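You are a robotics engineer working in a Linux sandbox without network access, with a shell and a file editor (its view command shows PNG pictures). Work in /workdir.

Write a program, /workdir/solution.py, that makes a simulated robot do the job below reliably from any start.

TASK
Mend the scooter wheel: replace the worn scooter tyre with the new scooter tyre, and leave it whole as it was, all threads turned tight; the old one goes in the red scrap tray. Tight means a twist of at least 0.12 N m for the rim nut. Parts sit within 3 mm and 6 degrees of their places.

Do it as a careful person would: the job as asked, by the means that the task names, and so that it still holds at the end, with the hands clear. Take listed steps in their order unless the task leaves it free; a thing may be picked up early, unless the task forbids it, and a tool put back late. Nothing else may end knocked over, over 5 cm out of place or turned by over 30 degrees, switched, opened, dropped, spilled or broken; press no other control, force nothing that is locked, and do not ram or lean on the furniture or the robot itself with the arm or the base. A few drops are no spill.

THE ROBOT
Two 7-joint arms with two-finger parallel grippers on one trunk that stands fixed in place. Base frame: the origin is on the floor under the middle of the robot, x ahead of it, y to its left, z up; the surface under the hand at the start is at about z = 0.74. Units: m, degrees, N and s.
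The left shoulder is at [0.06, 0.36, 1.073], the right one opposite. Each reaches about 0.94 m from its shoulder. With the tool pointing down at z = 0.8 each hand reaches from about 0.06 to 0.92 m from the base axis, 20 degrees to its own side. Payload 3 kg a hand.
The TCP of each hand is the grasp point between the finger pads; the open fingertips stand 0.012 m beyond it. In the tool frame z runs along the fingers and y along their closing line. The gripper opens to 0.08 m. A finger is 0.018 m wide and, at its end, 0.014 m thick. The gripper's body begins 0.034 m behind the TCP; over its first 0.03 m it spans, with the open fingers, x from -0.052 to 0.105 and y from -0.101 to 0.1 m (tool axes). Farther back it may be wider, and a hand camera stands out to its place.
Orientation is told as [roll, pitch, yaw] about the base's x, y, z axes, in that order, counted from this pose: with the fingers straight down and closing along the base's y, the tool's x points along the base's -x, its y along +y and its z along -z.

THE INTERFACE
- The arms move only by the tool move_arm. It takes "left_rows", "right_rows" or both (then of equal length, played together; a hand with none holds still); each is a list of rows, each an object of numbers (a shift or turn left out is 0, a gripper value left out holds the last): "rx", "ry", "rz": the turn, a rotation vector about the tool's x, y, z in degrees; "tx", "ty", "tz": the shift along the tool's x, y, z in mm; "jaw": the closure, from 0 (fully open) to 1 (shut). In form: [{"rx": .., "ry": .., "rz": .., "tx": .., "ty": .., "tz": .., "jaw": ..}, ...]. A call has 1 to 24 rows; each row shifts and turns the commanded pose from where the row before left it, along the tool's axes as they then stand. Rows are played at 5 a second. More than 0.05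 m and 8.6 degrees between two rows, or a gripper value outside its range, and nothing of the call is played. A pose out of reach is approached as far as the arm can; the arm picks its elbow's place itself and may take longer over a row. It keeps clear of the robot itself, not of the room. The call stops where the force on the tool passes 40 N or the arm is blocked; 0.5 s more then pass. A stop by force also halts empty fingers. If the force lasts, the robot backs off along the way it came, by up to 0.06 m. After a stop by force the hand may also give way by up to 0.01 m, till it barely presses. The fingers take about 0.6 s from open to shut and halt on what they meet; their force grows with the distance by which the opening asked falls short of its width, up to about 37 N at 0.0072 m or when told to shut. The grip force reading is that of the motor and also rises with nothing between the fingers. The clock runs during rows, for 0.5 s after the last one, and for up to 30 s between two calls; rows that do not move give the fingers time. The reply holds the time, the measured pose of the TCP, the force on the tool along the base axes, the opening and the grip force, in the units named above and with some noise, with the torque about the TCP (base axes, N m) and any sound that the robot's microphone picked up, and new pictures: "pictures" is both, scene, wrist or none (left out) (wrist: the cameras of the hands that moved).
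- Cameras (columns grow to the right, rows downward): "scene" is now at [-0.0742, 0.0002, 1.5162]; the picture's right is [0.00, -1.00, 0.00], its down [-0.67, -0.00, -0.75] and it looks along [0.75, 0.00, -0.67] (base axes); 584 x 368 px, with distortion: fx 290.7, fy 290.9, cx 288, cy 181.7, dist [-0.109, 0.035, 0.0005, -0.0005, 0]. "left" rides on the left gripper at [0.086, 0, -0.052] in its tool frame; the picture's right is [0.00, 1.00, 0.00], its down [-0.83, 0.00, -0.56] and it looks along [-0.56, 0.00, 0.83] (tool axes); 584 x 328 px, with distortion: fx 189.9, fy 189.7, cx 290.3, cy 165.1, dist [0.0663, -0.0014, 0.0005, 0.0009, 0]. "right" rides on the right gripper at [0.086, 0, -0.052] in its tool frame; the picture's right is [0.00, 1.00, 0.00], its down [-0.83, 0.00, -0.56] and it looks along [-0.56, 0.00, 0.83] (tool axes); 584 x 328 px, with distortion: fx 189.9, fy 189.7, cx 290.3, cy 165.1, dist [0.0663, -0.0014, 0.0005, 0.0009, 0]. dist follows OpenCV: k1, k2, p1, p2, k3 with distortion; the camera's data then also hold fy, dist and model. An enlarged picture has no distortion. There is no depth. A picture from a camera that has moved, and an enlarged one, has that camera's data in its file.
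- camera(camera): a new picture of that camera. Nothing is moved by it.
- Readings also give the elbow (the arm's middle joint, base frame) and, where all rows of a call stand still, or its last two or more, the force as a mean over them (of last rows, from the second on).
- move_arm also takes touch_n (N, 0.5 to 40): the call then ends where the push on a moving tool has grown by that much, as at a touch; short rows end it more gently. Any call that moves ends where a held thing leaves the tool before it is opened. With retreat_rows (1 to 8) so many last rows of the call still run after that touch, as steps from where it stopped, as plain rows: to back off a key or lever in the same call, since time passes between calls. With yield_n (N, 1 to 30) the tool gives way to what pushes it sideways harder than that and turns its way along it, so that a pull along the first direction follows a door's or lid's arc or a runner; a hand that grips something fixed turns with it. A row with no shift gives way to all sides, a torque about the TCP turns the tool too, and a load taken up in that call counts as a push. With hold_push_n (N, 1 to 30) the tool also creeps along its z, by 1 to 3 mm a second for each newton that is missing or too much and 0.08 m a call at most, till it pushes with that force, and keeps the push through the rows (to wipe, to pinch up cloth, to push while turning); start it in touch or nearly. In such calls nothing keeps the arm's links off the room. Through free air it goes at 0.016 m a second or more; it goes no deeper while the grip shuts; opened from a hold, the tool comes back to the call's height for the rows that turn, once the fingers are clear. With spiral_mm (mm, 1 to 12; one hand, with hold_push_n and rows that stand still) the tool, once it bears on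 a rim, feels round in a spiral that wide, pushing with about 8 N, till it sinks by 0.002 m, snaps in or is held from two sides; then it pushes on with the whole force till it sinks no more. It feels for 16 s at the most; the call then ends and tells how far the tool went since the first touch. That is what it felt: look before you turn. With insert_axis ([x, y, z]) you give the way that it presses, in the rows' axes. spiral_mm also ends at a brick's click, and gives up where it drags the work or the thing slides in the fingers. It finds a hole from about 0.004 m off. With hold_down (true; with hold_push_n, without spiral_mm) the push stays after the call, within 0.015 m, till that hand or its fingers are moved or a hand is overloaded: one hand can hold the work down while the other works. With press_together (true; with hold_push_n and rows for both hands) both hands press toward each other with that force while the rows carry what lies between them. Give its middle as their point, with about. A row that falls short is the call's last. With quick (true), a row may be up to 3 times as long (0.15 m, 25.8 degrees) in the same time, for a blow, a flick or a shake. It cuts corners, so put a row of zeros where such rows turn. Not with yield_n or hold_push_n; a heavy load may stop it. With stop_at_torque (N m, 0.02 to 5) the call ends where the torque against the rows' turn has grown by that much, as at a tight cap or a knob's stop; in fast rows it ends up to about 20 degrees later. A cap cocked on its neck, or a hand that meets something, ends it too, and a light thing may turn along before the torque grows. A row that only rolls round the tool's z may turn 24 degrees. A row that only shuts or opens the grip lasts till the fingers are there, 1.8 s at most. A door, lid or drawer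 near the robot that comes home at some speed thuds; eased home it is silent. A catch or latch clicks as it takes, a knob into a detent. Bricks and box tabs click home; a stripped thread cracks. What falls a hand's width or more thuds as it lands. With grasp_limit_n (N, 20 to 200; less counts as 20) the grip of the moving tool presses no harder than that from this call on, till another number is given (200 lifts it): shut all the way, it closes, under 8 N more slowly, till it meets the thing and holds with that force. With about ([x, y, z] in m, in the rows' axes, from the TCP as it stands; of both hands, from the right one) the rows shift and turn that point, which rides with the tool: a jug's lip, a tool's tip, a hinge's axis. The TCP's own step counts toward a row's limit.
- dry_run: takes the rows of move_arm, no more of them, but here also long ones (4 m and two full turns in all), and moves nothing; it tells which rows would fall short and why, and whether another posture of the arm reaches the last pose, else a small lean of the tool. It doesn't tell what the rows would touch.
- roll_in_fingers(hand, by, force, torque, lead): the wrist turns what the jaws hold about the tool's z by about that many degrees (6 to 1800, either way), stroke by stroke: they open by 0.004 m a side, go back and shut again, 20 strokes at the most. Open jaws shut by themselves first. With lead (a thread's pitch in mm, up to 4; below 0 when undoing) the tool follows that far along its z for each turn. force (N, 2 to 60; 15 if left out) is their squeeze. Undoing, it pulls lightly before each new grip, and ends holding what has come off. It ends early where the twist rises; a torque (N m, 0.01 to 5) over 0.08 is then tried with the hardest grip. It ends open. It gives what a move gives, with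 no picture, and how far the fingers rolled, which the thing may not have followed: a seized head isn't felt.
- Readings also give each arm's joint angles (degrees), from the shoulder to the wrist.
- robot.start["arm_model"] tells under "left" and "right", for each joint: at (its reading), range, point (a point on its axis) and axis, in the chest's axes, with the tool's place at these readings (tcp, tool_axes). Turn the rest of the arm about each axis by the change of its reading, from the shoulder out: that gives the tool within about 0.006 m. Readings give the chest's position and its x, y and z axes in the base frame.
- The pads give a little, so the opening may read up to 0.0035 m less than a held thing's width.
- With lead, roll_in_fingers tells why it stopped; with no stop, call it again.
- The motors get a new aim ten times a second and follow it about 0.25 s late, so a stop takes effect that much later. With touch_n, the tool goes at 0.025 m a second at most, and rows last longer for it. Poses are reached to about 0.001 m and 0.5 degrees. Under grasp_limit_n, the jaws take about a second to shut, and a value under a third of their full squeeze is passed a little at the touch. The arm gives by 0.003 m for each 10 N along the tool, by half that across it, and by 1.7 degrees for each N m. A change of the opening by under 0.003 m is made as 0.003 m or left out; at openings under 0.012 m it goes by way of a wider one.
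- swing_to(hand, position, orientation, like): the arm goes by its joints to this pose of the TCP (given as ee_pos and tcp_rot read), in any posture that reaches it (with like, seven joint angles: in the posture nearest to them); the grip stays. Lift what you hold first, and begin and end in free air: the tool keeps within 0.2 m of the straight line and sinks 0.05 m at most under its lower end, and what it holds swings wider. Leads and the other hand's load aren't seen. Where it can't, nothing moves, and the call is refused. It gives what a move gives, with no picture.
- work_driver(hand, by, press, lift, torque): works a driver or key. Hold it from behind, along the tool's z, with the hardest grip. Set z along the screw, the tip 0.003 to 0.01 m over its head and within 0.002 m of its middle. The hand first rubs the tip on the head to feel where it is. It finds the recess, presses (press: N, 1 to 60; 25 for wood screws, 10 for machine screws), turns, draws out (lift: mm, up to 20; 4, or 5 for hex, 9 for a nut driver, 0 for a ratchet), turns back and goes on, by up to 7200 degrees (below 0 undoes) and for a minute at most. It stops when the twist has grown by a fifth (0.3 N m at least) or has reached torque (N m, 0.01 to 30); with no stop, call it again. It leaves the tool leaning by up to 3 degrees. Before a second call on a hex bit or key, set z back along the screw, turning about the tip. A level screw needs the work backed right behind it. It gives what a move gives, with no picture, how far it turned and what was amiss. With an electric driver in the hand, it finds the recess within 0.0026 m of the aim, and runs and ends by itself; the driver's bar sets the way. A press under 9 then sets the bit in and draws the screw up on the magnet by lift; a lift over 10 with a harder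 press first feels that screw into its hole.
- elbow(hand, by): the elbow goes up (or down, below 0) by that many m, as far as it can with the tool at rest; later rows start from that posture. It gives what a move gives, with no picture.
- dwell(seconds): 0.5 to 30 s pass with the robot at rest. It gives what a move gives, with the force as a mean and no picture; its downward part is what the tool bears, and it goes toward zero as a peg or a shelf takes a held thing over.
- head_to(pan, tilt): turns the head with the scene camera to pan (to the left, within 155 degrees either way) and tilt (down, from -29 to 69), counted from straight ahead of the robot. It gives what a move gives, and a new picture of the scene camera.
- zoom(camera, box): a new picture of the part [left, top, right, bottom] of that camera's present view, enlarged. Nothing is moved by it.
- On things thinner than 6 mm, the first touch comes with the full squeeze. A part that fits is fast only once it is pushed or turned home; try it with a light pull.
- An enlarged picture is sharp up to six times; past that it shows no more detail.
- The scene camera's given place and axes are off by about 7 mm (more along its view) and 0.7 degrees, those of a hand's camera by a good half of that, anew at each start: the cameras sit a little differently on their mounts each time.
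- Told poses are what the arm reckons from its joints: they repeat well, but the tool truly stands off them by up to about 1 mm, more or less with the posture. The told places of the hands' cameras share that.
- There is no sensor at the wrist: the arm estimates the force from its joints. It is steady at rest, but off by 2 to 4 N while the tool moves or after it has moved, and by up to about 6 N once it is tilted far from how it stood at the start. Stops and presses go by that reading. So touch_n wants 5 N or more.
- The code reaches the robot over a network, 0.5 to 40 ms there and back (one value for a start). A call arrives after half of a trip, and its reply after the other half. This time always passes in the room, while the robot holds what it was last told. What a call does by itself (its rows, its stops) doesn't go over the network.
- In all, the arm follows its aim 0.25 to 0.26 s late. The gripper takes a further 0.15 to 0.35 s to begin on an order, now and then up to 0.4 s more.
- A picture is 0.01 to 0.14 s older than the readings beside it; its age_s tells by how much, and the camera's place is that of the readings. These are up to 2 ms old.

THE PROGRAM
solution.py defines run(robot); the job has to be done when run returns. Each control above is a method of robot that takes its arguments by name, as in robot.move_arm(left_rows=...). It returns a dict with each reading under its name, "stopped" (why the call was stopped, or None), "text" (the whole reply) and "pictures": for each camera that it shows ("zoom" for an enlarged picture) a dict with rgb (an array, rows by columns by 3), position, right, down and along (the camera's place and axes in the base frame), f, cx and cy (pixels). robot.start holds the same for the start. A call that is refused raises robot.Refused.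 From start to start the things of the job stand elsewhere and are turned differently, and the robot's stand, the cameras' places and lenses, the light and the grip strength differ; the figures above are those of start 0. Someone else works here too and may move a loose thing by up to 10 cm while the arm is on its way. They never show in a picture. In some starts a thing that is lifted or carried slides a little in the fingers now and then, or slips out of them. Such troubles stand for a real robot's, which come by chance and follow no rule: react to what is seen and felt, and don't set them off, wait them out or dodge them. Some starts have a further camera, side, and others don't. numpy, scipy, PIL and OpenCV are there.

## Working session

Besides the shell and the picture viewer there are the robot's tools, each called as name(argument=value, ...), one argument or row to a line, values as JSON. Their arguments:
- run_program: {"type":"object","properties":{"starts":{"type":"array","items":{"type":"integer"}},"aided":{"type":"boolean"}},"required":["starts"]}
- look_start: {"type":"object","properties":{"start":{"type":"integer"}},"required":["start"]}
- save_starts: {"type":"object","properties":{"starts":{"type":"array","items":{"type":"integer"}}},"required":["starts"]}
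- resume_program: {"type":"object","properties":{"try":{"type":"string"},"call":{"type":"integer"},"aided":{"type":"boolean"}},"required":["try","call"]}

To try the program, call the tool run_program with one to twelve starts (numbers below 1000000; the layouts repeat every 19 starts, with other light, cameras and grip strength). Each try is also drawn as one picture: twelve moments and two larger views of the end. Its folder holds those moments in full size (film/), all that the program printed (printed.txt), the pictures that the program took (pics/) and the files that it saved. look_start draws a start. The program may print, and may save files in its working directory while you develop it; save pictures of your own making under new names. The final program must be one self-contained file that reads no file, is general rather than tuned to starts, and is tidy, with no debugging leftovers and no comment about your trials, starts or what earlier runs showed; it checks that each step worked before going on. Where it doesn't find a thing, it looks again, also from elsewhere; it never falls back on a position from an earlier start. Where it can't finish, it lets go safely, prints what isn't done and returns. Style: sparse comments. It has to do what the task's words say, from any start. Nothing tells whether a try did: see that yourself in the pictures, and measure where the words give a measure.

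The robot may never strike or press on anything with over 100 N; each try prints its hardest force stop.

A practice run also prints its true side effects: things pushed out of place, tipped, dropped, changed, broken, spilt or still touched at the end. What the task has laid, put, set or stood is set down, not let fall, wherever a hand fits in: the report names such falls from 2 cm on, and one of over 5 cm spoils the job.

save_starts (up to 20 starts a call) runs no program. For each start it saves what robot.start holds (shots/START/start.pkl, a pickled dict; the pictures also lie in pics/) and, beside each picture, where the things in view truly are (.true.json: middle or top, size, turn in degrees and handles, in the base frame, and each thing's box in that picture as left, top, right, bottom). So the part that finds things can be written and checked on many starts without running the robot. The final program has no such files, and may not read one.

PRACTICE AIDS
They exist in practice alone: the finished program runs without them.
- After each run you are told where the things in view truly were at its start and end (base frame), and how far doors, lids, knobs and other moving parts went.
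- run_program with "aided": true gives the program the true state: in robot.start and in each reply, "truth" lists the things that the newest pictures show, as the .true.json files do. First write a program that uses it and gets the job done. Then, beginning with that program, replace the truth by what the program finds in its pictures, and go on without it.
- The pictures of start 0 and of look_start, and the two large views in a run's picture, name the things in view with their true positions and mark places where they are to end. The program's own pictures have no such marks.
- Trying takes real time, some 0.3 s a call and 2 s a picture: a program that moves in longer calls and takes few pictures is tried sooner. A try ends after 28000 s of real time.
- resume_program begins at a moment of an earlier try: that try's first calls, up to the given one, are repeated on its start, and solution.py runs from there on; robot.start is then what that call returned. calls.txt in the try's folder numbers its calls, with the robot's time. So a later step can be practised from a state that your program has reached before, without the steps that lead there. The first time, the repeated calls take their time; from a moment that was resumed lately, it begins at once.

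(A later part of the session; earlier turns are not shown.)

```bash
cd /workdir && cat src/f_handling.py
```

```text
# ---------------------------------------------------------------- handling

STROKE = 240
LEAD = Nut.pitch * STROKE / 360
LOW, HIGH = TABLE + 0.1108, TABLE + 0.1165  # the tool at a tight nut, fingertips clear of the boss, and at a loose one
ON_STUD = (0.7, 0.7, 1.5, 0, 0)
FEELERS = nudge(np.array([[x, y, 0, 0, 0, turn] for x, y, turn in [
    (0, 0, 0), (1.3, 0, 0), (0, 1.3, 0), (-1.3, 0, 0), (0, -1.3, 0), (0, 0, 3), (0, 0, -3),
    (2, 2, 0), (-2, 2, 0), (-2, -2, 0), (2, -2, 0)]]))


def roll(degrees, **shifts):
    return [{'rz': 24.0 if degrees > 0 else -24.0, **shifts}] * (abs(degrees) // 24)


class Handler:
    """Picks parts up and puts them where they belong; the worker is the hand that does the fine work."""

    def __init__(self, arms, worker, head, bench):
        self.arms, self.worker, self.head, self.bench = arms, worker, head, bench
        self.mover = Mover(arms, bench)
        self.seeker = Seeker(self.mover, bench)

    def holder(self):
        return next((arm for arm in self.arms if arm.part), None)

    def bring(self, part, seat=None):
        """Brings a part to its seat, or with none to a free spot, whatever happens on the way."""
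        for _ in range(14):
            try:
                if not self.holder():
                    if part.lost:
                        self.seeker.find(part)
                    if seat.holds(part) if seat else self.bench.parked(part):
                        if seat and part.shape is NUT:
                            self.tighten(part, seat.base)
                        return
                    self.pick(part, seat)
                self.place(self.holder(), seat)
            except Mishap as mishap:
                print(f'{part.name}: {mishap}')
                part.lost = not self.holder()
                self.back_off()
        raise Failed(f'the {part.name} could not be brought to its place')

    def back_off(self):
        for arm in self.arms:
            if arm.grip and not arm.part:
                with contextlib.suppress(Mishap):
                    self.let_go(arm)

    def let_go(self, arm):
        arm.part = None
        arm.jaws(arm.grip.opening)
        arm.withdraw()
        arm.grip = None

    # planning

    def destinations(self, arm, part, grip, seat):
        """Sets of poses to leave the part in, with their costs: its seat, upright on the table, lying, on its head."""
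        if seat and grip in part.grips and (arm is self.worker or part.shape is TYRE):
            yield combine(seat.pose, turns(grip.step)), 0
        spots, drawbacks = self.bench.spots(part, arm, self.worker, 6 if grip in part.grips else 10)
        for leans in part.rests if len(spots) else ():
            attitudes = spin(np.outer(leans, -Y))
            attitudes[:, 2, 3] = -apply(attitudes, part.shape.skin)[..., 2].min(1)
            poses = combine(spots, turns(15), attitudes)
            cost = 3 + 2 * np.repeat(drawbacks, len(poses) // len(spots)) + tilt(poses) / 25
            if LYING in leans:
                righting = self.mover.costs(self.worker, combine(poses, Nut.righting), 0.026, part)
                cost += np.minimum(righting.reshape(len(poses), -1).min(1), 8)
            yield poses, cost

    def outlet(self, arm, part, grip, hold, seat):
        for poses, drawback in self.destinations(arm, part, grip, seat):
            cost = self.mover.costs(arm, poses @ inv(hold), grip.opening, part, hold) + drawback
            if np.isfinite(cost.min()):
                return cost.min(), poses[cost.argmin()]
        return np.inf, None

    def receiver(self, giver, part):
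        """The cost, hand and grip for taking a part over from the giver and standing it on the table."""
        taker = next(arm for arm in self.arms if arm is not giver)
        return min(((self.outlet(taker, part, grip, inv(grip.tool), None)[0], taker, grip)
                    for grip in part.odd_grips if abs(grip.lean) < 40), key=itemgetter(0))

    def picks(self, part, grips, rolls):
        level = spin(Z * (heading(part.pose[2, :2]) if tilt(part.pose) >= 10 else 0))
        for arm, grip in itertools.product(self.arms, grips):
            tools = combine(level, turns(grip.step), grip.tool, spin(np.outer(rolls, X)))
            cost = self.mover.costs(arm, part.pose @ tools, grip.opening, part, inv(grip.tool))
            if np.isfinite(cost.min()):
                yield cost.min() + 0.5 * (arm is not self.worker), arm, grip, tools[cost.argmin()]

    def choose(self, part, seat):
        """The hand, the grip and the tool's pose in the part's frame that suit both picking and placing."""
        usual = part.grips if tilt(part.pose) < 10 else []
        options = []
        for grips, rolls in ((usual, [0]), (part.odd_grips + part.under_grips, [0]), (part.skew_grips, [-10, 0, 10]),
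                             (part.odd_grips + part.under_grips, [-12, 12])):
            for cost, arm, grip, tool in sorted(self.picks(part, grips, rolls), key=itemgetter(0))[:20]:
                if grip in part.under_grips:
                    cost += 3 + self.receiver(arm, part)[0]
                else:
                    cost += self.outlet(arm, part, grip, inv(grip.tool), seat)[0]
                options.append((cost, arm, grip, tool))
            best = min(options, key=itemgetter(0), default=[np.inf])
            if best[0] < 11:
                break
        if best[0] == np.inf:
            raise Failed(f'the {part.name} lies where no hand can take it')
        return best[1:]

    # looking

    def confirm(self, arm, part, spread):
        """Corrects the pose of a part from close by; gives how far off it was."""
        shape, frame = part.shape, shift(part.centre)
        view = arm.camera.look(part.centre, shape.radius + 0.016)
        span = shape.period // 2 if tilt(part.pose) < 10 else 0
        frames = frame @ spin(np.outer(range(-span, span + 1, 15), Z))
        turn = 6 if shape.period or tilt(part.pose) > 10 else 0
        found, pose = search(shape, [view], frames, (*spread, turn), inv(frame) @ part.pose)
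        if found < 0.42:
            if not self.bench.in_sight(part.centre, view.pose[None, :3, 3], part):
                return 0.0
            raise Mishap('it is not seen where it should be')
        off, part.pose = apart(pose, part.pose), pose
        stud = self.bench.stud_of(part)
        if stud:
            sight = part.centre - view.pose[:3, 3]
            part.pose = shift(sight * ((stud.pose - pose)[:2, 3] @ sight[:2]) / norm(sight[:2]) ** 2) @ upright(pose)
        return off

    def check_hold(self, arm):
        """Sees how the part sits in the fingers; gives how far that has changed."""
        part = arm.part
        view = arm.camera.look(part.centre, min(part.shape.radius + 0.014, 0.075))
        fits = []
        rolls = turns(15, part.shape.period or 1) if arm.grip not in part.grips else [np.eye(4)]
        for turn, swing in itertools.product(rolls, (0, 8)):
            found, pose = search(part.shape, [view], arm.pose, (2, 0.4, 2, 0, swing, 0), arm.hold @ turn)
            fits.append((found - 0.1 * bool(swing), pose @ inv(turn)))
        found, pose = max(fits, key=itemgetter(0))
        if found < 0.4:
            return 0.0
        change = norm(apply(pose, part.shape.skin) - apply(part.pose, part.shape.skin), axis=1).max()
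        arm.hold, part.pose = inv(arm.pose) @ pose, pose
        return change

    def check_tray(self):
        tray = self.bench.tray
        view = self.head.look(tray.centre, 0.22)
        frames = combine(shift(patch(tray.centre, 0.11, 0.01, [TABLE])), turns(6, 90))
        found, pose = search(TRAY, [view], frames, (6, 6, 0, 0, 0, 3))
        if found < 0.4:
            return 0.0
        off, tray.pose = apart(pose, tray.pose), pose
        return off

    # picking

    def reach_in(self, arm, goal):
        arm.move(backed(goal, 0.026), 0.01)
        arm.move(backed(goal, 0.015), 0.005)
        for _ in range(2):
            arm.move(goal, 0.004, touch_n=7)
            if apart(arm.pose, goal) < 0.004:
                return
        arm.shunned.append(goal)
        raise Mishap('the fingers met something on their way to it')

    def grasp(self, arm, part):
        if not arm.grip.holds(arm.jaws(arm.grip.squeeze)):
            raise Mishap(f'the jaws stopped at {arm.width:.4f} m, which is not its width')
        arm.part, arm.hold = part, inv(arm.grip.tool)

    def take(self, part, arm, grip, tool, spread=(3, 3, 0, 0, 0)):
        for _ in range(3):
            self.mover.visit(arm, backed(part.pose @ tool, HOVER), grip.opening)
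            if self.confirm(arm, part, spread) < 0.003:
                break
        arm.grip = grip
        self.reach_in(arm, part.pose @ tool)
        self.grasp(arm, part)

    def pick(self, part, seat):
        stud = self.bench.stud_of(part)
        if stud:
            self.undo(part, stud)
        else:
            self.take(part, *self.choose(part, seat))
        arm = self.holder()
        rise = part.entry + 0.004 if apart(part.pose, self.bench.wheel, 2) < 0.05 else 0.01
        if arm.move(raised(arm.pose, rise) if arm.grip in part.grips else backed(arm.pose, 0.03), 0.003,
                    touch_n=part.pull):
            arm.part = None
            raise Mishap('it does not come free')
        if arm.grip in part.under_grips:
            self.hand_over(arm, part)

    def hand_over(self, giver, part):
        """Turns a part over by passing it to the other hand."""
        _, taker, grip = self.receiver(giver, part)
        giving, taking = (shift([0.66, 0, 1.03]) @ DOWN @ spin(X * 90 * arm.side) for arm in (giver, taker))
        self.mover.visit(giver, giving)
        tools = combine(turns(5), grip.tool)
        tool = tools[askew(part.pose @ tools, taking).argmin()]
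        self.mover.visit(taker, backed(part.pose @ tool, 0.12))
        self.take(part, taker, grip, tool, (2, 2, 2, 0, 0))
        self.let_go(giver)
        giver.move(backed(giver.pose, 0.08))

    # placing

    def place(self, arm, seat):
        part = arm.part
        for _ in range(3):
            goal = self.outlet(arm, part, arm.grip, arm.hold, seat)[1]
            if goal is None:
                raise Failed(f'there is no place to put the {part.name}')
            seated = bool(seat) and apart(goal, seat.pose) < 0.001
            self.mover.visit(arm, raised(goal @ inv(arm.hold), 0.014 + seated * part.entry))
            moved = self.check_tray() if seated and seat.base is self.bench.tray else 0
            if self.check_hold(arm) < 0.004 and moved < 0.007:
                break
        if seated:
            self.insert(arm, goal)
        else:
            self.set_down(arm, goal)
        self.let_go(arm)
        part.pose, part.spot, part.fallen = goal, None, False
        if tilt(goal) > 10:
            part.lost = True
        else:
            self.confirm(arm, part, (1.5, 1.5, 1.5, 1, 1) if seated else (3, 3, 0, 0, 0))

    def set_down(self, arm, goal):
        tool = goal @ inv(arm.hold)
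        arm.move(raised(tool, 0.006), 0.004)
        for force, leeway in ((6, 0.003), (8, 0.006)):
            arm.move(raised(tool, -0.003), 0.0015, touch_n=force)
            if arm.above(tool) < leeway:
                return
        self.bench.blocked.append(Thing(NUT, upright(goal)))
        raise Mishap('something lies on its spot')

    def insert(self, arm, goal):
        """Lowers the part onto its seat, feeling round where it catches."""
        finish = self.clip_on if arm.part.shape is TRIM else self.push_home
        height = arm.part.entry + 0.004
        for feeler in FEELERS:
            tool = goal @ feeler @ inv(arm.hold)
            arm.move(raised(tool, height), 0.004)
            arm.move(raised(tool, -0.003), 0.002, touch_n=7)
            if finish(arm, tool):
                return
            height = arm.above(tool) + 0.003
        raise Mishap('it does not go onto its seat')

    def push_home(self, arm, tool):
        if 0.001 < arm.above(tool) < 0.005:
            arm.move(raised(tool, -0.0056), 0.0012, touch_n=12)
        return arm.above(tool) < 0.0022

    def clip_on(self, arm, tool):
        """Presses harder, a millimetre at a time, till the clip is heard to take; then eases off."""
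        height, pressed = arm.above(tool), 0
        while height < 0.009 and 'snap' not in arm.link.sound and arm.reading('force')[2] < 32 and pressed < 28:
            arm.play([{'tz': 1.0}])
            pressed += 1
        arm.move(backed(arm.pose, pressed / 1000 + arm.above(tool) - height), 0.004)
        return 'snap' in arm.link.sound

    # nuts

    def engage(self, nut, stud, twist):
        """Brings the open jaws round a nut's flats, with the wrist near that twist; gives the tool's height."""
        arm, grip = self.worker, Nut.grips[0]

        def tool():
            tools = combine(upright(nut.pose), turns(grip.step), DOWN)
            tools[:, :3, 3] = *stud.pose[:2, 3], np.interp(nut.pose[2, 3] - TABLE, (Nut.tight, Nut.seat), (LOW, HIGH))
            return tools[abs(arm.twist(tools) - twist).argmin()]

        self.mover.visit(arm, backed(tool(), HOVER), grip.opening)
        self.confirm(arm, nut, ON_STUD)
        arm.grip = grip
        self.reach_in(arm, tool())
        return tool()[2, 3]

    def undo(self, nut, stud):
        arm = self.worker
        height = self.engage(nut, stud, -STROKE / 2)
        for stroke in range(int(np.clip((TABLE + Nut.seat - nut.pose[2, 3]) / LEAD + 2, 2, 10))):
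            rise = {'tz': -1000 * float(np.clip(HIGH - height - stroke * LEAD, 0, LEAD))}
            arm.play([{'jaw': 1}, *roll(-STROKE), {}, {'jaw': closure(arm.grip.opening)}, rise, *roll(STROKE)],
                     grasp_limit_n=25)
        self.grasp(arm, nut)
        arm.play(roll(-STROKE // 2, tz=-0.8))

    def tighten(self, nut, stud):
        arm = self.worker
        height = self.engage(nut, stud, STROKE / 2)
        for stroke in range(min(int((nut.pose[2, 3] - TABLE - Nut.tight) / LEAD - 0.5), 8)):
            sink = {'tz': 1000 * float(np.clip(height - LOW - stroke * LEAD, 0, LEAD))}
            arm.play([{'jaw': 1}, sink, *roll(STROKE), {}, {'jaw': closure(arm.grip.opening)}, *roll(-STROKE)],
                     grasp_limit_n=25)
        stalled = any(self.turn_to_stop(arm) for _ in range(9))
        nut.pose = raised(stud.pose, Nut.tight)
        self.let_go(arm)
        self.confirm(arm, nut, ON_STUD)
        if not stalled or nut.pose[2, 3] > TABLE + Nut.tight + 0.002:
            raise Mishap('it is not tight on the rim')

    def turn_to_stop(self, arm):
        """One slow stroke; True once the nut stands fast, so that its corners pry the jaws apart."""
        least = arm.jaws(0, 30)
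        if least < arm.grip.widths[0]:
            raise Mishap('it is not between the jaws')
        for _ in range(STROKE // 12):
            arm.play([{'rz': 12.0}])
            least = min(least, arm.width)
            if arm.width > least + 0.0005:
                return True
        sag = float(lack(arm.pose[2, 3], LOW - 0.0005))
        arm.play([{'jaw': closure(arm.grip.opening)}, {'tz': -1000 * sag}, *roll(-STROKE)])
        return False
```

```bash
cd /workdir && cat src/g_job.py; cat dev/stress.py dev/tyreslip.py dev/devwrap.py dev/logwrap.py dev/build.sh dev/brief.sh dev/s.sh
```

```text
# ---------------------------------------------------------------- the job

class Job:
    def __init__(self, robot):
        self.link = Link(robot)
        self.arms = [Arm(self.link, name) for name in ('left', 'right')]
        self.head = Camera(self.link, 'scene')
        self.bench = self.handler = None
        self.trim = self.rim = self.worn = self.new = None
        self.nuts = []

    def steps(self):
        return [('find the wheel, the new tyre and the tray', self.survey),
                ('take off the wheel trim', lambda: self.park(self.trim)),
                ('take off the rim nuts', self.take_off_nuts),
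                ('take off the outer rim half', lambda: self.park(self.rim)),
                ('put the worn tyre in the scrap tray', self.scrap_tyre),
                ('fit the new tyre', lambda: self.fit(self.new)),
                ('fit the outer rim half', lambda: self.fit(self.rim)),
                ('fit and tighten the rim nuts', self.fit_nuts),
                ('press on the wheel trim', lambda: self.fit(self.trim))]

    def overviews(self):
        """Views of the table: from the head as it stands, turned, and then from each hand."""
        middle = np.array([0.75, 0, TABLE])
        yield self.head.look(middle, 0.42)
        for pan in (25, -25, 0):
            self.link.call('head_to', pan=pan, tilt=42)
            self.head.whole()
            yield self.head.look(middle + Y * pan / 70, 0.3)
        for arm, aside in itertools.product(self.arms, (0.4, 0.1)):
            arm.move(shift([0.6, aside * arm.side, 1.08]) @ DOWN)
            view = arm.camera.look(middle + Y * aside * arm.side, 0.28)
            arm.move(arm.rest)
            yield view

    def spot(self, name, shape, places):
        """The upright pose, near one of the places, at which the shape is seen."""
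        frames = combine(shift(places), turns(6, shape.period or 1))
        for view in self.overviews():
            found, pose = search(shape, [view], frames, (5, 5, 0, 0, 0, 3 if shape.period else 0))
            if found > 0.56:
                return pose
        raise Failed(f'the {name} is nowhere to be seen')

    def calibrate_hand(self, arm, wheel, yaws, spread):
        """Views the trim with the wrist turned several ways, to learn how the camera sits and where the wheel is."""
        seat, views = shift(Z * Trim.seat), []
        for yaw, height, back in [(0, 0.25, 0.04)] + [(yaw, 0.165, 0) for yaw in yaws]:
            outward = (wheel[:3, 3] - arm.shoulder) * (X + Y)
            place = wheel[:3, 3] + Z * height - unit(outward) * (back + lack(0.77, norm(outward)))
            arm.move(shift(place) @ spin(Z * (heading(outward) + yaw * arm.side)) @ DOWN)
            views.append(arm.camera.look(wheel[:3, 3] + 0.11 * Z, 0.07 + back / 2))
            if back and spread:
                frames = shift(patch(wheel[:3, 3], 0.04, 0.004, [TABLE]))
                wheel = search(TRIM, views, frames, (3, 3, 0, 0, 0, 0), seat)[1] @ inv(seat)
        found, mount, wheel = calibrate(views, wheel, seat, (spread, spread, 0, 0, 0, 0), (4, 4, 5, 0.4, 0.4, 0.4))
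        if found < 0.5:
            raise Failed(f'the {arm.name} camera does not show the wheel clearly')
        arm.camera.mount = mount
        return wheel

    def survey(self):
        for arm in self.arms:
            arm.move(arm.rest)
            arm.posture = arm.reading('joint angles')
        places = grid(np.arange(0.5, 1.0, 0.008), np.arange(-0.7, 0.7, 0.008), [TABLE])
        wheel = raised(self.spot('wheel', TRIM, places + Z * Trim.seat), -Trim.seat)
        worker, helper = sorted(self.arms, key=lambda arm: norm(wheel[:3, 3] - arm.shoulder))
        wheel = self.calibrate_hand(worker, wheel, (50, -60, -170), 10)
        worker.move(worker.rest)
        self.calibrate_hand(helper, wheel, (0,), 0)
        helper.move(helper.rest)
        self.head.mount = calibrate([self.head.look(wheel[:3, 3] + 0.08 * Z, 0.13)], wheel, shift(Z * Trim.seat),
                                    np.zeros(6), (7, 7, 10, 0.7, 0.7, 0.7))[1]
        places = places[norm(places - wheel[:3, 3], axis=1) > 0.19]
        self.bench = Bench(wheel, self.spot('scrap tray', TRAY, places), self.head.whole())
        self.new = Tyre('new tyre', self.spot('new tyre', TYRE, places))
        self.worn = Tyre('worn tyre', raised(wheel, Tyre.seat))
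        self.rim = Rim('outer rim half', raised(wheel, Rim.seat))
        self.trim = Trim('wheel trim', raised(wheel, Trim.seat))
        self.bench.parts += [self.new, self.worn, self.rim, self.trim]
        for part in (self.rim, self.trim):
            part.spot = next(iter(self.bench.spots(part, worker, worker, 1)[0]), None)
        self.handler = Handler(self.arms, worker, self.head, self.bench)

    def park(self, part):
        """Sets a part aside; one that has got away from the wheel may wait till it is needed."""
        try:
            self.handler.bring(part)
        except Failed as failure:
            on_wheel = not part.lost and part.centre[2] > TABLE + 0.06
            if on_wheel or self.handler.holder():
                raise
            print(f'{failure}; going on for now')

    def find_nuts(self):
        wheel, seat = self.bench.wheel, shift(Z * Nut.tight)
        for distance in (0.16, 0.2, 0.25):
            views = self.handler.mover.views(wheel[:3, 3] + 0.1 * Z, 0.06, distance, 2)
            frames = wheel @ spin(np.outer(range(-45, 45, 2), Z))
            found, pose = search(NUT_SET, views, frames, (0.7, 0.7, 0.7, 0, 0, 2), seat) if views else (0, None)
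            if found > 0.4:
                self.bench.set_wheel(shift(wheel[:3, 3]) @ spin(Z * heading(pose[:3, 0])))
                self.rim.pose = raised(self.bench.wheel, Rim.seat)
                return [Nut(f'rim nut {k}', stud.pose @ seat) for k, stud in enumerate(self.bench.studs, 1)]
        raise Failed('the rim nuts are not seen')

    def take_off_nuts(self):
        self.nuts = self.find_nuts()
        self.bench.parts += self.nuts
        for nut in self.nuts:
            self.park(nut)

    def scrap_tyre(self):
        self.handler.bring(self.worn, Seat(self.bench.tray, 0.004, slack=0.025))
        for part in (self.rim, *self.nuts, self.trim):
            self.park(part)

    def fit(self, part):
        self.handler.bring(part, Seat(self.bench.hub, part.seat))

    def fit_nuts(self):
        """Crosswise, and then once more round to see that none has eased."""
        for nut, stud in 2 * list(zip(self.nuts, self.bench.studs)):
            self.handler.bring(nut, Seat(stud, Nut.seat))

    def stand_clear(self):
        if not self.handler:
            for arm in self.arms:
                arm.move(arm.rest)
            return
        arm = self.handler.holder()
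        if arm:
            with contextlib.suppress(Failed, Mishap):
                self.handler.place(arm, None)
        if arm and arm.part:
            arm.move(shift(arm.pose[:3, 3]) @ spin(Z * arm.split(arm.pose)[6]) @ DOWN)
            arm.move(raised(arm.pose, TABLE - arm.pose[2, 3]), 0.003, touch_n=7)
            arm.part = None
        self.handler.back_off()
        for arm in self.arms:
            self.handler.mover.rest(arm)


def run(robot):
    job = Job(robot)
    steps = job.steps()
    try:
        while steps:
            name, step = steps[0]
            step()
            print(f'done: {name}')
            steps.pop(0)
    except (Failed, Mishap) as trouble:
        print(f'stopped: {trouble}')
        print('not done: ' + '; '.join(name for name, _ in steps))
    with contextlib.suppress(Mishap):
        job.stand_clear()

# ================= STRESS: let parts go on purpose
STRESS=dict(rng=None,count={},armed=False,limit=1,kinds=(TRIM,NUT,RIM,TYRE),tighten=True)
_pick=Handler.pick
def pick(self,part,seat):
    _pick(self,part,seat); arm=self.holder()
    if STRESS['rng'] is None: STRESS['rng']=np.random.default_rng(int(abs(DEV['job'].head.mount[:3,3]).sum()*1e9)%100000)
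    key=(part.name,bool(seat)); n=STRESS['count'].get(key,0)
    if arm.grip in part.grips and n<STRESS['limit'] and part.shape in STRESS['kinds'] and (part.shape is not TYRE or STRESS['rng'].random()<0.5): STRESS['count'][key]=n+1; STRESS['armed']=True
Handler.pick=pick
_play=Arm.play
def play(self,rows,**k):
    if STRESS['armed'] and self.part and sys._getframe(1).f_code.co_name=='travel':
        STRESS['armed']=False; n=min(int(STRESS['rng'].integers(0,7)),max(len(rows)-5,0))
        rows=[dict(r) for r in rows[:n+4]]; rows[n]['jaw']=closure(self.grip.opening-(0.012 if self.grip.squeeze else 0)); print('DROP',self.part.name,'row',n)
    return _play(self,rows,**k)
Arm.play=play

_survey=Job.survey
def survey(self):
    _survey(self); h=self.handler; home=self.new.pose.copy(); kinds=STRESS['kinds']; STRESS['kinds']=()
    for k in range(7):
        try:
            if self.new.lost: h.seeker.find(self.new)
            h.pick(self.new,None); arm=h.holder(); top=raised(arm.pose,0.11); arm.move(top,0.015); arm.move(shift([-0.03,0.05,0])@top,0.008); arm.move(raised(home@spin(Z*heading((top@arm.hold)[:3,0])-Z*heading(home[:3,0]))@inv(arm.hold),0.014),0.015)
            goal=raised(arm.pose@arm.hold,-0.014); h.set_down(arm,goal); h.let_go(arm); self.new.pose=home.copy()
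        except Mishap as e:
            print('TYRETEST',k,e); self.new.lost=True; h.back_off(); break
    STRESS['kinds']=kinds
Job.survey=survey


# ================= DEV
import pickle, time, traceback, sys
np.set_printoptions(precision=4, suppress=True, linewidth=200)
DEV=dict(n=0,link=None,truth=None,job=None,fits=[])
def _t(): return '[%.0f]'%DEV['link'].state['time_s']
_look=Camera.look
def look(self,centre,radius):
    v=_look(self,centre,radius); st=self.link.state; p=dict(st['pictures']['zoom']); DEV['link']=self.link
    p.update(cam=self.name,truth=st.get('truth'),t=st['time_s'],mount=self.mount,centre=centre); DEV['truth']=p['truth']
    if self.arm: p.update(pose=self.arm.pose,width=self.arm.width)
    job=DEV['job']
    if job and job.bench: p['state']=snapshot(job)
    p['rgb']=cv2.imencode('.png',p['rgb'])[1]; f=sys._getframe(1); tag=f.f_code.co_name
    if tag=='views': tag=f.f_back.f_code.co_name
    DEV['n']+=1; pickle.dump(p,open('%03d_%s.pkl'%(DEV['n'],tag),'wb')); return v
Camera.look=look
def snapshot(job):
    b=job.bench
    return dict(wheel=b.wheel,tray=b.tray.pose,parts=[(type(p).__name__,p.name,p.pose,p.lost) for p in b.parts],mounts=[a.camera.mount for a in job.arms]+[job.head.mount],postures=[a.posture for a in job.arms],poses=[a.pose for a in job.arms])
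_search=search
def search(*a,**k):
    r=_search(*a,**k); DEV['fits'].append(round(float(r[0]),2)); return r
def _err(part):
    if not DEV['truth']: return ''
    key={'rim nut':'rim nut','wheel t':'wheel trim','outer r':'outer rim half','new tyr':'new scooter tyre','worn ty':'worn scooter tyre'}[part.name[:7]]
    c=[t for t in DEV['truth'] if t['name']==key]
    if not c: return 'no truth'
    t=min(c,key=lambda t:norm(t['centre']-part.centre)); return 'err %s tilt %.0f/%s'%(((part.centre-t['centre'])*1000).round(1),tilt(part.pose),t['tilt'])
def _wrap(cls,name,after):
    f=getattr(cls,name)
    def g(self,*a,**k):
        DEV['fits']=[]; r='EXC'; c=time.process_time()
        try:
            r=f(self,*a,**k); return r
        finally:
            try: print('   ',_t(),name,after(self,r,*a,**k),('cpu %.0f'%(time.process_time()-c)) if time.process_time()-c>3 else '')
            except Exception as e: print('   ',_t(),name,'->',r if isinstance(r,str) else repr(e))
    setattr(cls,name,g)
def _arm(a): q=a.split(a.pose); return '%s %s lean %.0f twist %.0f w %.4f F %s'%(a.name[0],q[:3],norm(q[3:6]),a.twist(a.pose),a.width,a.reading('force'))
_wrap(Handler,'confirm',lambda s,r,arm,part,spread:'#%d %s %s %s %s'%(DEV['n'],part.name,DEV['fits'],part.pose[:3,3],_err(part)))
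_wrap(Handler,'check_hold',lambda s,r,arm:'#%d %s change %.1f hold %s %s'%(DEV['n'],DEV['fits'],r*1000,((arm.hold@arm.grip.tool)[:3,3]*1000).round(1),_err(arm.part)))
_wrap(Handler,'check_tray',lambda s,r:'%s %.4f'%(DEV['fits'],r))
_wrap(Handler,'choose',lambda s,r,part,seat:'%s %s lean %s usual %s tilt %.0f spare %.3f'%(part.name,r[0].name,r[1].lean,r[1] in part.grips,180-tilt(part.pose@r[2]),r[0].spare(part.pose@r[2])))
_wrap(Handler,'grasp',lambda s,r,arm,part:_arm(arm))
for n in ('insert','set_down'): _wrap(Handler,n,lambda s,r,arm,goal:'off %s %s'%(((arm.pose@arm.hold-goal)[:3,3]*1000).round(1),_arm(arm)))
_wrap(Handler,'turn_to_stop',lambda s,r,arm:'%s %s'%(r,_arm(arm)))
_wrap(Handler,'clip_on',lambda s,r,arm,tool:'%s above %.1f %s'%(r,1000*arm.above(tool),_arm(arm)))
_wrap(Seeker,'hunt',lambda s,r,part,views,centre,radius:'#%d n%d at %s -> %.2f %s'%(DEV['n'],len(views),centre,r[0],'' if r[1] is None else '%s tilt %.0f'%((r[1]@part.shape.middle)[:3,3],tilt(r[1]))))
_wrap(Seeker,'find',lambda s,r,part:_err(part))
_wrap(Job,'spot',lambda s,r,name,*a:'%s %s %s'%(name,DEV['fits'],r[:3,3]))
_wrap(Job,'calibrate_hand',lambda s,r,arm,*a:'%s %s'%(DEV['fits'],r[:3,3]))
_wrap(Job,'find_nuts',lambda s,r:'%s yaw %.1f'%(DEV['fits'],heading(s.bench.wheel[:3,0])))
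_wrap(Bench,'map_table',lambda s,r,v:'%s %s'%((s.cells-s.wheel[:3,3]).min(0),(s.cells-s.wheel[:3,3]).max(0)))
_call=Link.call
def call(self,control,**k):
    r=_call(self,control,**k); DEV['link']=self; DEV['calls']=DEV.get('calls',0)+1
    heard=[l for l in r['text'].splitlines() if l.startswith('heard')]
    if heard or r.get('stopped') and (_who()!='set_down' or 'touch' not in r['stopped']):
        h='left' if 'left_rows' in k else 'right'
        print('      ',_t(),'call',DEV['calls'],_who(),heard or '',(r.get('stopped') or '')[28:95],self.state[h+'_ee_pos'],self.state[h+'_force'])
    if control=='dry_run' and 'every row' not in r['text']: print('      dry_run',r['text'][:200])
    return r
Link.call=call
_init=Job.__init__
def init(self,robot): _init(self,robot); DEV['job']=self
Job.__init__=init
def _who():
    f=sys._getframe(2)
    while f.f_code.co_name in ('play','move','jaws','g'): f=f.f_back
    return f.f_code.co_name

_run=run
def run(robot):
    import contextlib, traceback
    with open('log.txt','w',buffering=1) as f, contextlib.redirect_stdout(f):
        try: _run(robot)
        except Exception: traceback.print_exc(file=f)
#!/bin/bash
# build.sh            -> clean solution;  build.sh dev [extra files] -> with logging
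cd /workdir; cat src/*.py > solution.py
if [ "$1" = dev ]; then shift; cat dev/devwrap.py "$@" dev/logwrap.py >> solution.py; fi
python3 -c "import ast;ast.parse(open('/workdir/solution.py').read())" && wc -l solution.py
#!/bin/bash
# compact story of a run
for d in "$@"; do echo "== $d"; grep -v "^   \|slipped out\|^done\|^not done" $d/log.txt | sed 's/: found at \[.*\], tilted by \([0-9]*\) degrees/ f\1/; s/rim nut /n/g; s/wheel trim/trim/g; s/outer rim half/rim/g; s/ row [0-9]*//; s/DROP /\nD:/' | tr '\n' '|' | sed 's/||/|/g' | cut -c1-1500; echo; done
#!/bin/bash
# s.sh RUN_start PATTERN BEFORE AFTER [occurrence]
f=runs/$1/log.txt; n=$(grep -n -- "$2" $f | sed -n "${5:-1}p" | cut -d: -f1); sed -n "$((n>$3?n-$3:1)),$((n+$4))p" $f | sed 's/^ *//; s/[d)]*: the force on the tool changed by as much as was asked; the comm[a-z]*/ touch/; s/  */ /g; s/rim nut /n/' | cut -c1-170; echo
```

run_program(
  starts=[76,77,78,79,80,81,82,83,84,85,86,89],
  aided=true,
)

```text
start 76: the program ran to its end; ended at 428 s after 218 calls; force stops 0; side effects: none; picture: runs/019_start76/film.png
truly, at the start (base frame, m): new scooter tyre middle [0.746, 0.354, 0.765], turned 102.0 degrees; outer rim half middle [0.74, 0.03, 0.822], turned -90.0 degrees; wheel trim middle [0.74, 0.03, 0.852], turned -90.0 degrees; worn scooter tyre middle [0.74, 0.03, 0.795], turned -90.0 degrees; red scrap tray top [0.8, -0.3, 0.744], turned -90.0 degrees; scrap tray middle [0.8, -0.3, 0.754], turned -90.0 degrees
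truly, at the end (base frame, m): new scooter tyre middle [0.749, 0.354, 0.765], turned 103.0 degrees; outer rim half middle [0.74, 0.03, 0.822], turned -90.0 degrees; rim nut middle [0.764, 0.006, 0.836], turned -90.0 degrees; rim nut middle [0.827, 0.217, 0.749], turned -142.0 degrees; rim nut middle [0.716, 0.054, 0.835], turned -90.0 degrees; rim nut middle [0.716, 0.006, 0.836], turned -90.0 degrees; wheel trim middle [0.611, -0.12, 0.762], turned -115.0 degrees; worn scooter tyre middle [0.74, 0.03, 0.795], turned -90.0 degrees; red scrap tray top [0.8, -0.3, 0.744], turned -90.0 degrees

start 77: the program ran to its end; ended at 969 s after 455 calls; force stops 0; side effects: none; picture: runs/019_start77/film.png
truly, at the start (base frame, m): new scooter tyre middle [0.82, 0.436, 0.765], turned -175.0 degrees; outer rim half middle [0.74, 0.08, 0.822], turned -90.0 degrees; wheel trim middle [0.74, 0.08, 0.852], turned -90.0 degrees; worn scooter tyre middle [0.74, 0.08, 0.795], turned -90.0 degrees; red scrap tray top [0.8, -0.25, 0.744], turned -90.0 degrees; scrap tray middle [0.8, -0.25, 0.754], turned -90.0 degrees
truly, at the end (base frame, m): new scooter tyre middle [0.822, 0.435, 0.765], turned -175.0 degrees; outer rim half middle [0.74, 0.08, 0.822], turned -90.0 degrees; rim nut middle [0.667, -0.081, 0.751], turned 134.0 degrees; rim nut middle [0.679, 0.4, 0.751], turned -75.0 degrees; rim nut middle [0.683, 0.518, 0.749], turned 168.0 degrees; rim nut middle [0.659, 0.452, 0.751], turned -119.0 degrees; wheel trim middle [0.834, 0.265, 0.762], turned -97.0 degrees; worn scooter tyre middle [0.74, 0.08, 0.795], turned -90.0 degrees; red scrap tray top [0.8, -0.25, 0.744], turned -90.0 degrees

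start 78: the program ran to its end; ended at 1003 s after 394 calls; force stops 0; side effects: sw trim on the floor; picture: runs/019_start78/film.png
truly, at the start (base frame, m): new scooter tyre middle [0.751, 0.294, 0.765], turned -179.0 degrees; outer rim half middle [0.74, 0.03, 0.822], turned -90.0 degrees; wheel trim middle [0.74, 0.03, 0.852], turned -90.0 degrees; worn scooter tyre middle [0.74, 0.03, 0.795], turned -90.0 degrees; red scrap tray top [0.8, -0.3, 0.744], turned -90.0 degrees; scrap tray middle [0.8, -0.3, 0.754], turned -90.0 degrees
truly, at the end (base frame, m): new scooter tyre middle [0.753, 0.294, 0.765], turned -178.0 degrees; outer rim half middle [0.739, 0.03, 0.822], turned -90.0 degrees; rim nut middle [0.764, 0.006, 0.836], turned -90.0 degrees; rim nut middle [0.765, 0.029, 0.836], turned 160.0 degrees; rim nut middle [0.716, 0.054, 0.835], turned -90.0 degrees; rim nut middle [0.716, 0.006, 0.836], turned -90.0 degrees; wheel trim middle [0.708, 0.224, 0.022], turned -145.0 degrees; worn scooter tyre middle [0.74, 0.03, 0.795], turned -90.0 degrees; red scrap tray top [0.8, -0.3, 0.744], turned -90.0 degrees

start 79: the program ran to its end; ended at 2063 s after 1091 calls; force stops 0; side effects: none; picture: runs/019_start79/film.png
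truly, at the start (base frame, m): new scooter tyre middle [0.805, 0.585, 0.765], turned 64.0 degrees; outer rim half middle [0.79, 0.13, 0.822], turned -90.0 degrees; wheel trim middle [0.79, 0.13, 0.852], turned -90.0 degrees; worn scooter tyre middle [0.79, 0.13, 0.795], turned -90.0 degrees; red scrap tray top [0.85, -0.2, 0.744], turned -90.0 degrees
truly, at the end (base frame, m): new scooter tyre middle [0.79, 0.129, 0.795], turned 54.0 degrees; outer rim half middle [0.79, 0.13, 0.822], turned -90.0 degrees; wheel trim middle [0.79, 0.13, 0.852], turned -88.0 degrees; worn scooter tyre middle [0.853, -0.2, 0.769], turned -145.0 degrees; red scrap tray top [0.85, -0.2, 0.744], turned -90.0 degrees

start 80: the program ran to its end; ended at 1941 s after 1056 calls; force stops 0; side effects: none; picture: runs/019_start80/film.png
truly, at the start (base frame, m): new scooter tyre middle [0.788, 0.395, 0.765], turned 51.0 degrees; outer rim half middle [0.74, 0.03, 0.822], turned -90.0 degrees; wheel trim middle [0.74, 0.03, 0.852], turned -90.0 degrees; worn scooter tyre middle [0.74, 0.03, 0.795], turned -90.0 degrees; red scrap tray top [0.8, -0.3, 0.744], turned -90.0 degrees
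truly, at the end (base frame, m): new scooter tyre middle [0.739, 0.03, 0.795], turned -63.0 degrees; outer rim half middle [0.74, 0.03, 0.822], turned -89.0 degrees; wheel trim middle [0.74, 0.03, 0.852], turned -93.0 degrees; worn scooter tyre middle [0.802, -0.299, 0.769], turned -150.0 degrees; red scrap tray top [0.8, -0.3, 0.744], turned -90.0 degrees

start 81: the program ran to its end; ended at 43 s after 25 calls; force stops 0; side effects: none; picture: runs/019_start81/film.png
truly, at the start (base frame, m): new scooter tyre middle [0.779, 0.171, 0.765], turned -19.0 degrees; outer rim half middle [0.74, -0.07, 0.822], turned -90.0 degrees; wheel trim middle [0.74, -0.07, 0.852], turned -90.0 degrees; worn scooter tyre middle [0.74, -0.07, 0.795], turned -90.0 degrees; red scrap tray top [0.8, -0.4, 0.744], turned -90.0 degrees; scrap tray middle [0.8, -0.4, 0.754], turned -90.0 degrees
truly, at the end (base frame, m): new scooter tyre middle [0.779, 0.171, 0.765], turned -19.0 degrees; outer rim half middle [0.74, -0.07, 0.822], turned -90.0 degrees; wheel trim middle [0.74, -0.07, 0.852], turned -90.0 degrees; worn scooter tyre middle [0.74, -0.07, 0.795], turned -90.0 degrees; red scrap tray top [0.8, -0.4, 0.744], turned -90.0 degrees

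start 82: the program ran to its end; ended at 1842 s after 1031 calls; force stops 0; side effects: none; picture: runs/019_start82/film.png
truly, at the start (base frame, m): new scooter tyre middle [0.802, 0.398, 0.765], turned 157.0 degrees; outer rim half middle [0.74, 0.08, 0.822], turned -90.0 degrees; wheel trim middle [0.74, 0.08, 0.852], turned -90.0 degrees; worn scooter tyre middle [0.74, 0.08, 0.795], turned -90.0 degrees; red scrap tray top [0.8, -0.25, 0.744], turned -90.0 degrees
truly, at the end (base frame, m): new scooter tyre middle [0.74, 0.08, 0.795], turned 142.0 degrees; outer rim half middle [0.74, 0.08, 0.822], turned -90.0 degrees; wheel trim middle [0.74, 0.08, 0.852], turned -85.0 degrees; worn scooter tyre middle [0.795, -0.249, 0.769], turned -145.0 degrees; red scrap tray top [0.8, -0.25, 0.744], turned -90.0 degrees

start 83: the program ran to its end; ended at 42 s after 25 calls; force stops 0; side effects: none; picture: runs/019_start83/film.png
truly, at the start (base frame, m): new scooter tyre middle [0.819, 0.401, 0.765], turned -59.0 degrees; outer rim half middle [0.74, -0.02, 0.822], turned -90.0 degrees; wheel trim middle [0.74, -0.02, 0.852], turned -90.0 degrees; worn scooter tyre middle [0.74, -0.02, 0.795], turned -90.0 degrees; red scrap tray top [0.8, -0.35, 0.744], turned -90.0 degrees; scrap tray middle [0.8, -0.35, 0.754], turned -90.0 degrees
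truly, at the end (base frame, m): new scooter tyre middle [0.819, 0.401, 0.765], turned -59.0 degrees; outer rim half middle [0.74, -0.02, 0.822], turned -90.0 degrees; wheel trim middle [0.74, -0.02, 0.852], turned -90.0 degrees; worn scooter tyre middle [0.74, -0.02, 0.795], turned -90.0 degrees; red scrap tray top [0.8, -0.35, 0.744], turned -90.0 degrees

start 84: the program ran to its end; ended at 986 s after 442 calls; force stops 0; side effects: none; picture: runs/019_start84/film.png
truly, at the start (base frame, m): new scooter tyre middle [0.9, 0.398, 0.765], turned -35.0 degrees; outer rim half middle [0.74, 0.03, 0.822], turned -90.0 degrees; wheel trim middle [0.74, 0.03, 0.852], turned -90.0 degrees; worn scooter tyre middle [0.74, 0.03, 0.795], turned -90.0 degrees; red scrap tray top [0.8, -0.3, 0.744], turned -90.0 degrees; scrap tray middle [0.8, -0.3, 0.754], turned -90.0 degrees
truly, at the end (base frame, m): new scooter tyre middle [0.901, 0.396, 0.765], turned -33.0 degrees; outer rim half middle [0.73, 0.249, 0.754], turned -93.0 degrees; rim nut middle [0.779, 0.34, 0.751], turned -75.0 degrees; rim nut middle [0.769, 0.16, 0.751], turned -90.0 degrees; rim nut middle [0.652, 0.306, 0.751], turned -180.0 degrees; rim nut middle [0.702, 0.14, 0.751], turned -62.0 degrees; wheel trim middle [0.7, 0.4, 0.762], turned -86.0 degrees; worn scooter tyre middle [0.747, -0.005, 0.824], turned -101.0 degrees; red scrap tray top [0.8, -0.3, 0.744], turned -90.0 degrees

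start 85: the program ran to its end; ended at 435 s after 180 calls; force stops 0; side effects: none; picture: runs/019_start85/film.png
truly, at the start (base frame, m): new scooter tyre middle [0.792, 0.461, 0.765], turned -66.0 degrees; outer rim half middle [0.79, 0.13, 0.822], turned -90.0 degrees; wheel trim middle [0.79, 0.13, 0.852], turned -90.0 degrees; worn scooter tyre middle [0.79, 0.13, 0.795], turned -90.0 degrees; red scrap tray top [0.85, -0.2, 0.744], turned -90.0 degrees
truly, at the end (base frame, m): new scooter tyre middle [0.844, 0.441, 0.765], turned -68.0 degrees; outer rim half middle [0.79, 0.13, 0.822], turned -90.0 degrees; rim nut middle [0.814, 0.106, 0.836], turned -90.0 degrees; rim nut middle [0.766, 0.154, 0.835], turned -90.0 degrees; rim nut middle [0.665, 0.361, 0.749], turned 33.0 degrees; wheel trim middle [0.721, 0.64, 0.762], turned -90.0 degrees; worn scooter tyre middle [0.79, 0.13, 0.795], turned -90.0 degrees; red scrap tray top [0.85, -0.2, 0.744], turned -90.0 degrees

start 86: the program ran to its end; ended at 1854 s after 1019 calls; force stops 0; side effects: none; picture: runs/019_start86/film.png
truly, at the start (base frame, m): new scooter tyre middle [0.774, 0.34, 0.765], turned 158.0 degrees; outer rim half middle [0.74, 0.03, 0.822], turned -90.0 degrees; wheel trim middle [0.74, 0.03, 0.852], turned -90.0 degrees; worn scooter tyre middle [0.74, 0.03, 0.795], turned -90.0 degrees; red scrap tray top [0.8, -0.3, 0.744], turned -90.0 degrees; scrap tray middle [0.8, -0.3, 0.754], turned -90.0 degrees
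truly, at the end (base frame, m): new scooter tyre middle [0.74, 0.03, 0.795], turned 36.0 degrees; outer rim half middle [0.74, 0.031, 0.822], turned 90.0 degrees; wheel trim middle [0.74, 0.03, 0.852], turned -110.0 degrees; worn scooter tyre middle [0.799, -0.297, 0.769], turned -153.0 degrees; red scrap tray top [0.8, -0.3, 0.744], turned -90.0 degrees

start 89: the program ran to its end; ended at 43 s after 25 calls; force stops 0; side effects: none; picture: runs/019_start89/film.png
truly, at the start (base frame, m): new scooter tyre middle [0.809, 0.322, 0.765], turned -141.0 degrees; outer rim half middle [0.74, -0.07, 0.822], turned -90.0 degrees; wheel trim middle [0.74, -0.07, 0.852], turned -90.0 degrees; worn scooter tyre middle [0.74, -0.07, 0.795], turned -90.0 degrees; red scrap tray top [0.8, -0.4, 0.744], turned -90.0 degrees
truly, at the end (base frame, m): new scooter tyre middle [0.809, 0.322, 0.765], turned -141.0 degrees; outer rim half middle [0.74, -0.07, 0.822], turned -90.0 degrees; wheel trim middle [0.74, -0.07, 0.852], turned -90.0 degrees; worn scooter tyre middle [0.74, -0.07, 0.795], turned -90.0 degrees; red scrap tray top [0.8, -0.4, 0.744], turned -90.0 degrees
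```

```bash
cd /workdir && dev/brief.sh runs/019_*; for s in 81 83 89; do tail -15 runs/019_start$s/log.txt; done
```

```text
== runs/019_start76
|D:trim|trim f180|D:n1|n1 f102|stopped: there is no place to put the n1|

== runs/019_start77
|D:trim|trim f20|D:n1|n1 f0|D:n2|n2 f96|n2 f96|n2 f0|D:n3|n3 f96|n3 f0|D:n4|n4 f0|n4 f97|n4: the fingers met something on their way to it|n4 f96|n4: the fingers met something on their way to it|n4 f96|n4: the jaws stopped at 0.0784 m, which is not its width|n4 f98|n4: the fingers met something on their way to it|n4 f97|n4: the fingers met something on their way to it|n4 f95|stopped: there is no place to put the n4|

== runs/019_start78
|D:trim|the trim is nowhere to be seen; going on for now|D:n1|n1 f93|n1: the jaws stopped at 0.0000 m, which is not its width|n1 f93|n1 f133|stopped: the n1 lies where no hand can take it|

== runs/019_start79
|D:trim|trim f12|D:n1|n1 f0|D:n2|n2 f98|n2 f96|n2 f0|D:n3|n3 f0|D:n4|n4 f90|n4 f0|the n4 lies where no hand can take it; going on for now|D:rim|rim f71|D:worn tyre|worn tyre f0|n3: it is not seen where it should be|n3 f94|n3: the right hand cannot get to [ 0.719 -0.029  0.777] that way|n3: the right hand cannot get to [ 0.732 -0.024  0.819] that way|n3: the right hand cannot get to [ 0.711 -0.013  0.819] that way|n3: the right hand cannot get to [ 0.724 -0.016  0.822] that way|n3: the right hand cannot get to [ 0.731 -0.036  0.819] that way|n3 f0|D:new tyre|new tyre f0|D:rim|rim f0|D:n1|n1 f0|n1: the fingers met something on their way to it|n1 f0|D:n2|n2 f0|D:n3|n3 f90|n3 f101|n3 f0|D:n4|n4 f0|D:trim|trim f0|

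== runs/019_start80
|D:trim|trim f0|D:n1|n1 f0|D:n2|n2 f26|n2: it does not come free|n2 f23|D:n3|n3 f90|n3 f97|n3: something lies on its spot|n3 f0|D:n4|n4 f0|n4 f0|D:rim|rim f30|D:new tyre|new tyre f0|D:rim|rim f0|rim f0|D:n1|n1 f0|D:n2|n2 f93|n2: something lies on its spot|n2 f0|D:n3|n3 f0|D:n4|n4 f0|D:trim|trim f0|trim f0|

== runs/019_start81
stopped: the new tyre lies where no hand can take it|

== runs/019_start82
|D:trim|trim f15|D:n1|n1 f0|n1: it does not come free|n1 f0|D:n2|n2 f110|n2 f0|D:n3|n3 f98|n3: something lies on its spot|n3 f99|n3 f97|n3 f0|D:n4|n4 f0|D:rim|rim f30|D:new tyre|new tyre f0|D:rim|rim f0|D:n1|n1 f0|D:n2|n2 f0|D:n3|n3 f0|D:n4|n4 f0|D:trim|trim f0|

== runs/019_start83
stopped: the new tyre lies where no hand can take it|

== runs/019_start84
|D:trim|trim f8|D:n1|n1 f0|D:n2|n2 f100|n2 f92|n2 f95|n2 f0|D:n3|n3 f0|D:n4|n4 f93|n4: the jaws stopped at 0.0000 m, which is not its width|n4 f96|n4 f0|D:rim|rim f0|D:worn tyre|worn tyre f40|stopped: the worn tyre lies where no hand can take it|

== runs/019_start85
TYRETEST 0 it is not seen where it should be|D:trim|trim f0|D:n1|n1 f0|D:n2|n2 f90|stopped: the n2 lies where no hand can take it|

== runs/019_start86
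|D:trim|trim f151|D:n1|n1 f0|D:n2|n2 f0|D:n3|n3 f0|D:n4|n4 f96|n4 f101|n4 f0|D:rim|rim f170|D:rim|rim f0|D:n1|n1 f0|n2: it is not seen where it should be|n2 f97|n2 f0|D:n2|n2 f0|D:n3|n3 f101|n3 f96|n3 f0|D:n4|n4 f0|D:trim|trim f0|

== runs/019_start89
stopped: the new tyre lies where no hand can take it|

    [6] spot wheel [0.78] [ 0.7186 -0.0714  0.83  ] 
    [20] calibrate_hand [0.68, 0.85, 0.82, 0.86, 0.87] [ 0.7395 -0.07    0.74  ] 
    [34] calibrate_hand [0.85, 0.83] [ 0.7395 -0.07    0.74  ] 
    [39] spot scrap tray [0.84] [ 0.8014 -0.3992  0.74  ] 
    [39] map_table [-0.17 -0.62  0.  ] [0.5  0.62 0.  ] 
    [39] spot new tyre [0.82] [0.7793 0.1707 0.74  ] 
    [39] choose -> EXC
stopped: the new tyre lies where no hand can take it
not done: find the wheel, the new tyre and the tray; take off the wheel trim; take off the rim nuts; take off the outer rim half; put the worn tyre in the scrap tray; fit the new tyre; fit the outer rim half; fit and tighten the rim nuts; press on the wheel trim
    [6] spot wheel [0.79] [ 0.738 -0.012  0.83 ] 
    [20] calibrate_hand [0.77, 0.79, 0.81, 0.84, 0.85] [ 0.7399 -0.0197  0.74  ] 
    [32] calibrate_hand [0.69, 0.79] [ 0.7399 -0.0197  0.74  ] 
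    [38] spot scrap tray [0.85] [ 0.8015 -0.3492  0.74  ] 
    [38] map_table [-0.19 -0.63  0.  ] [0.49 0.62 0.  ] 
    [38] spot new tyre [0.79] [0.8183 0.3996 0.74  ] 
    [38] choose -> EXC
stopped: the new tyre lies where no hand can take it
not done: find the wheel, the new tyre and the tray; take off the wheel trim; take off the rim nuts; take off the outer rim half; put the worn tyre in the scrap tray; fit the new tyre; fit the outer rim half; fit and tighten the rim nuts; press on the wheel trim
    [6] spot wheel [0.78] [ 0.7229 -0.0755  0.83  ] 
    [20] calibrate_hand [0.56, 0.78, 0.78, 0.82, 0.83] [ 0.7401 -0.071   0.74  ] 
    [34] calibrate_hand [0.78, 0.78] [ 0.7401 -0.071   0.74  ] 
    [40] spot scrap tray [0.85] [ 0.8008 -0.4002  0.74  ] 
    [40] map_table [-0.19 -0.61  0.  ] [0.49 0.62 0.  ] 
    [40] spot new tyre [0.76] [0.8096 0.3207 0.74  ] 
    [40] choose -> EXC
stopped: the new tyre lies where no hand can take it
not done: find the wheel, the new tyre and the tray; take off the wheel trim; take off the rim nuts; take off the outer rim half; put the worn tyre in the scrap tray; fit the new tyre; fit the outer rim half; fit and tighten the rim nuts; press on the wheel trim
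```

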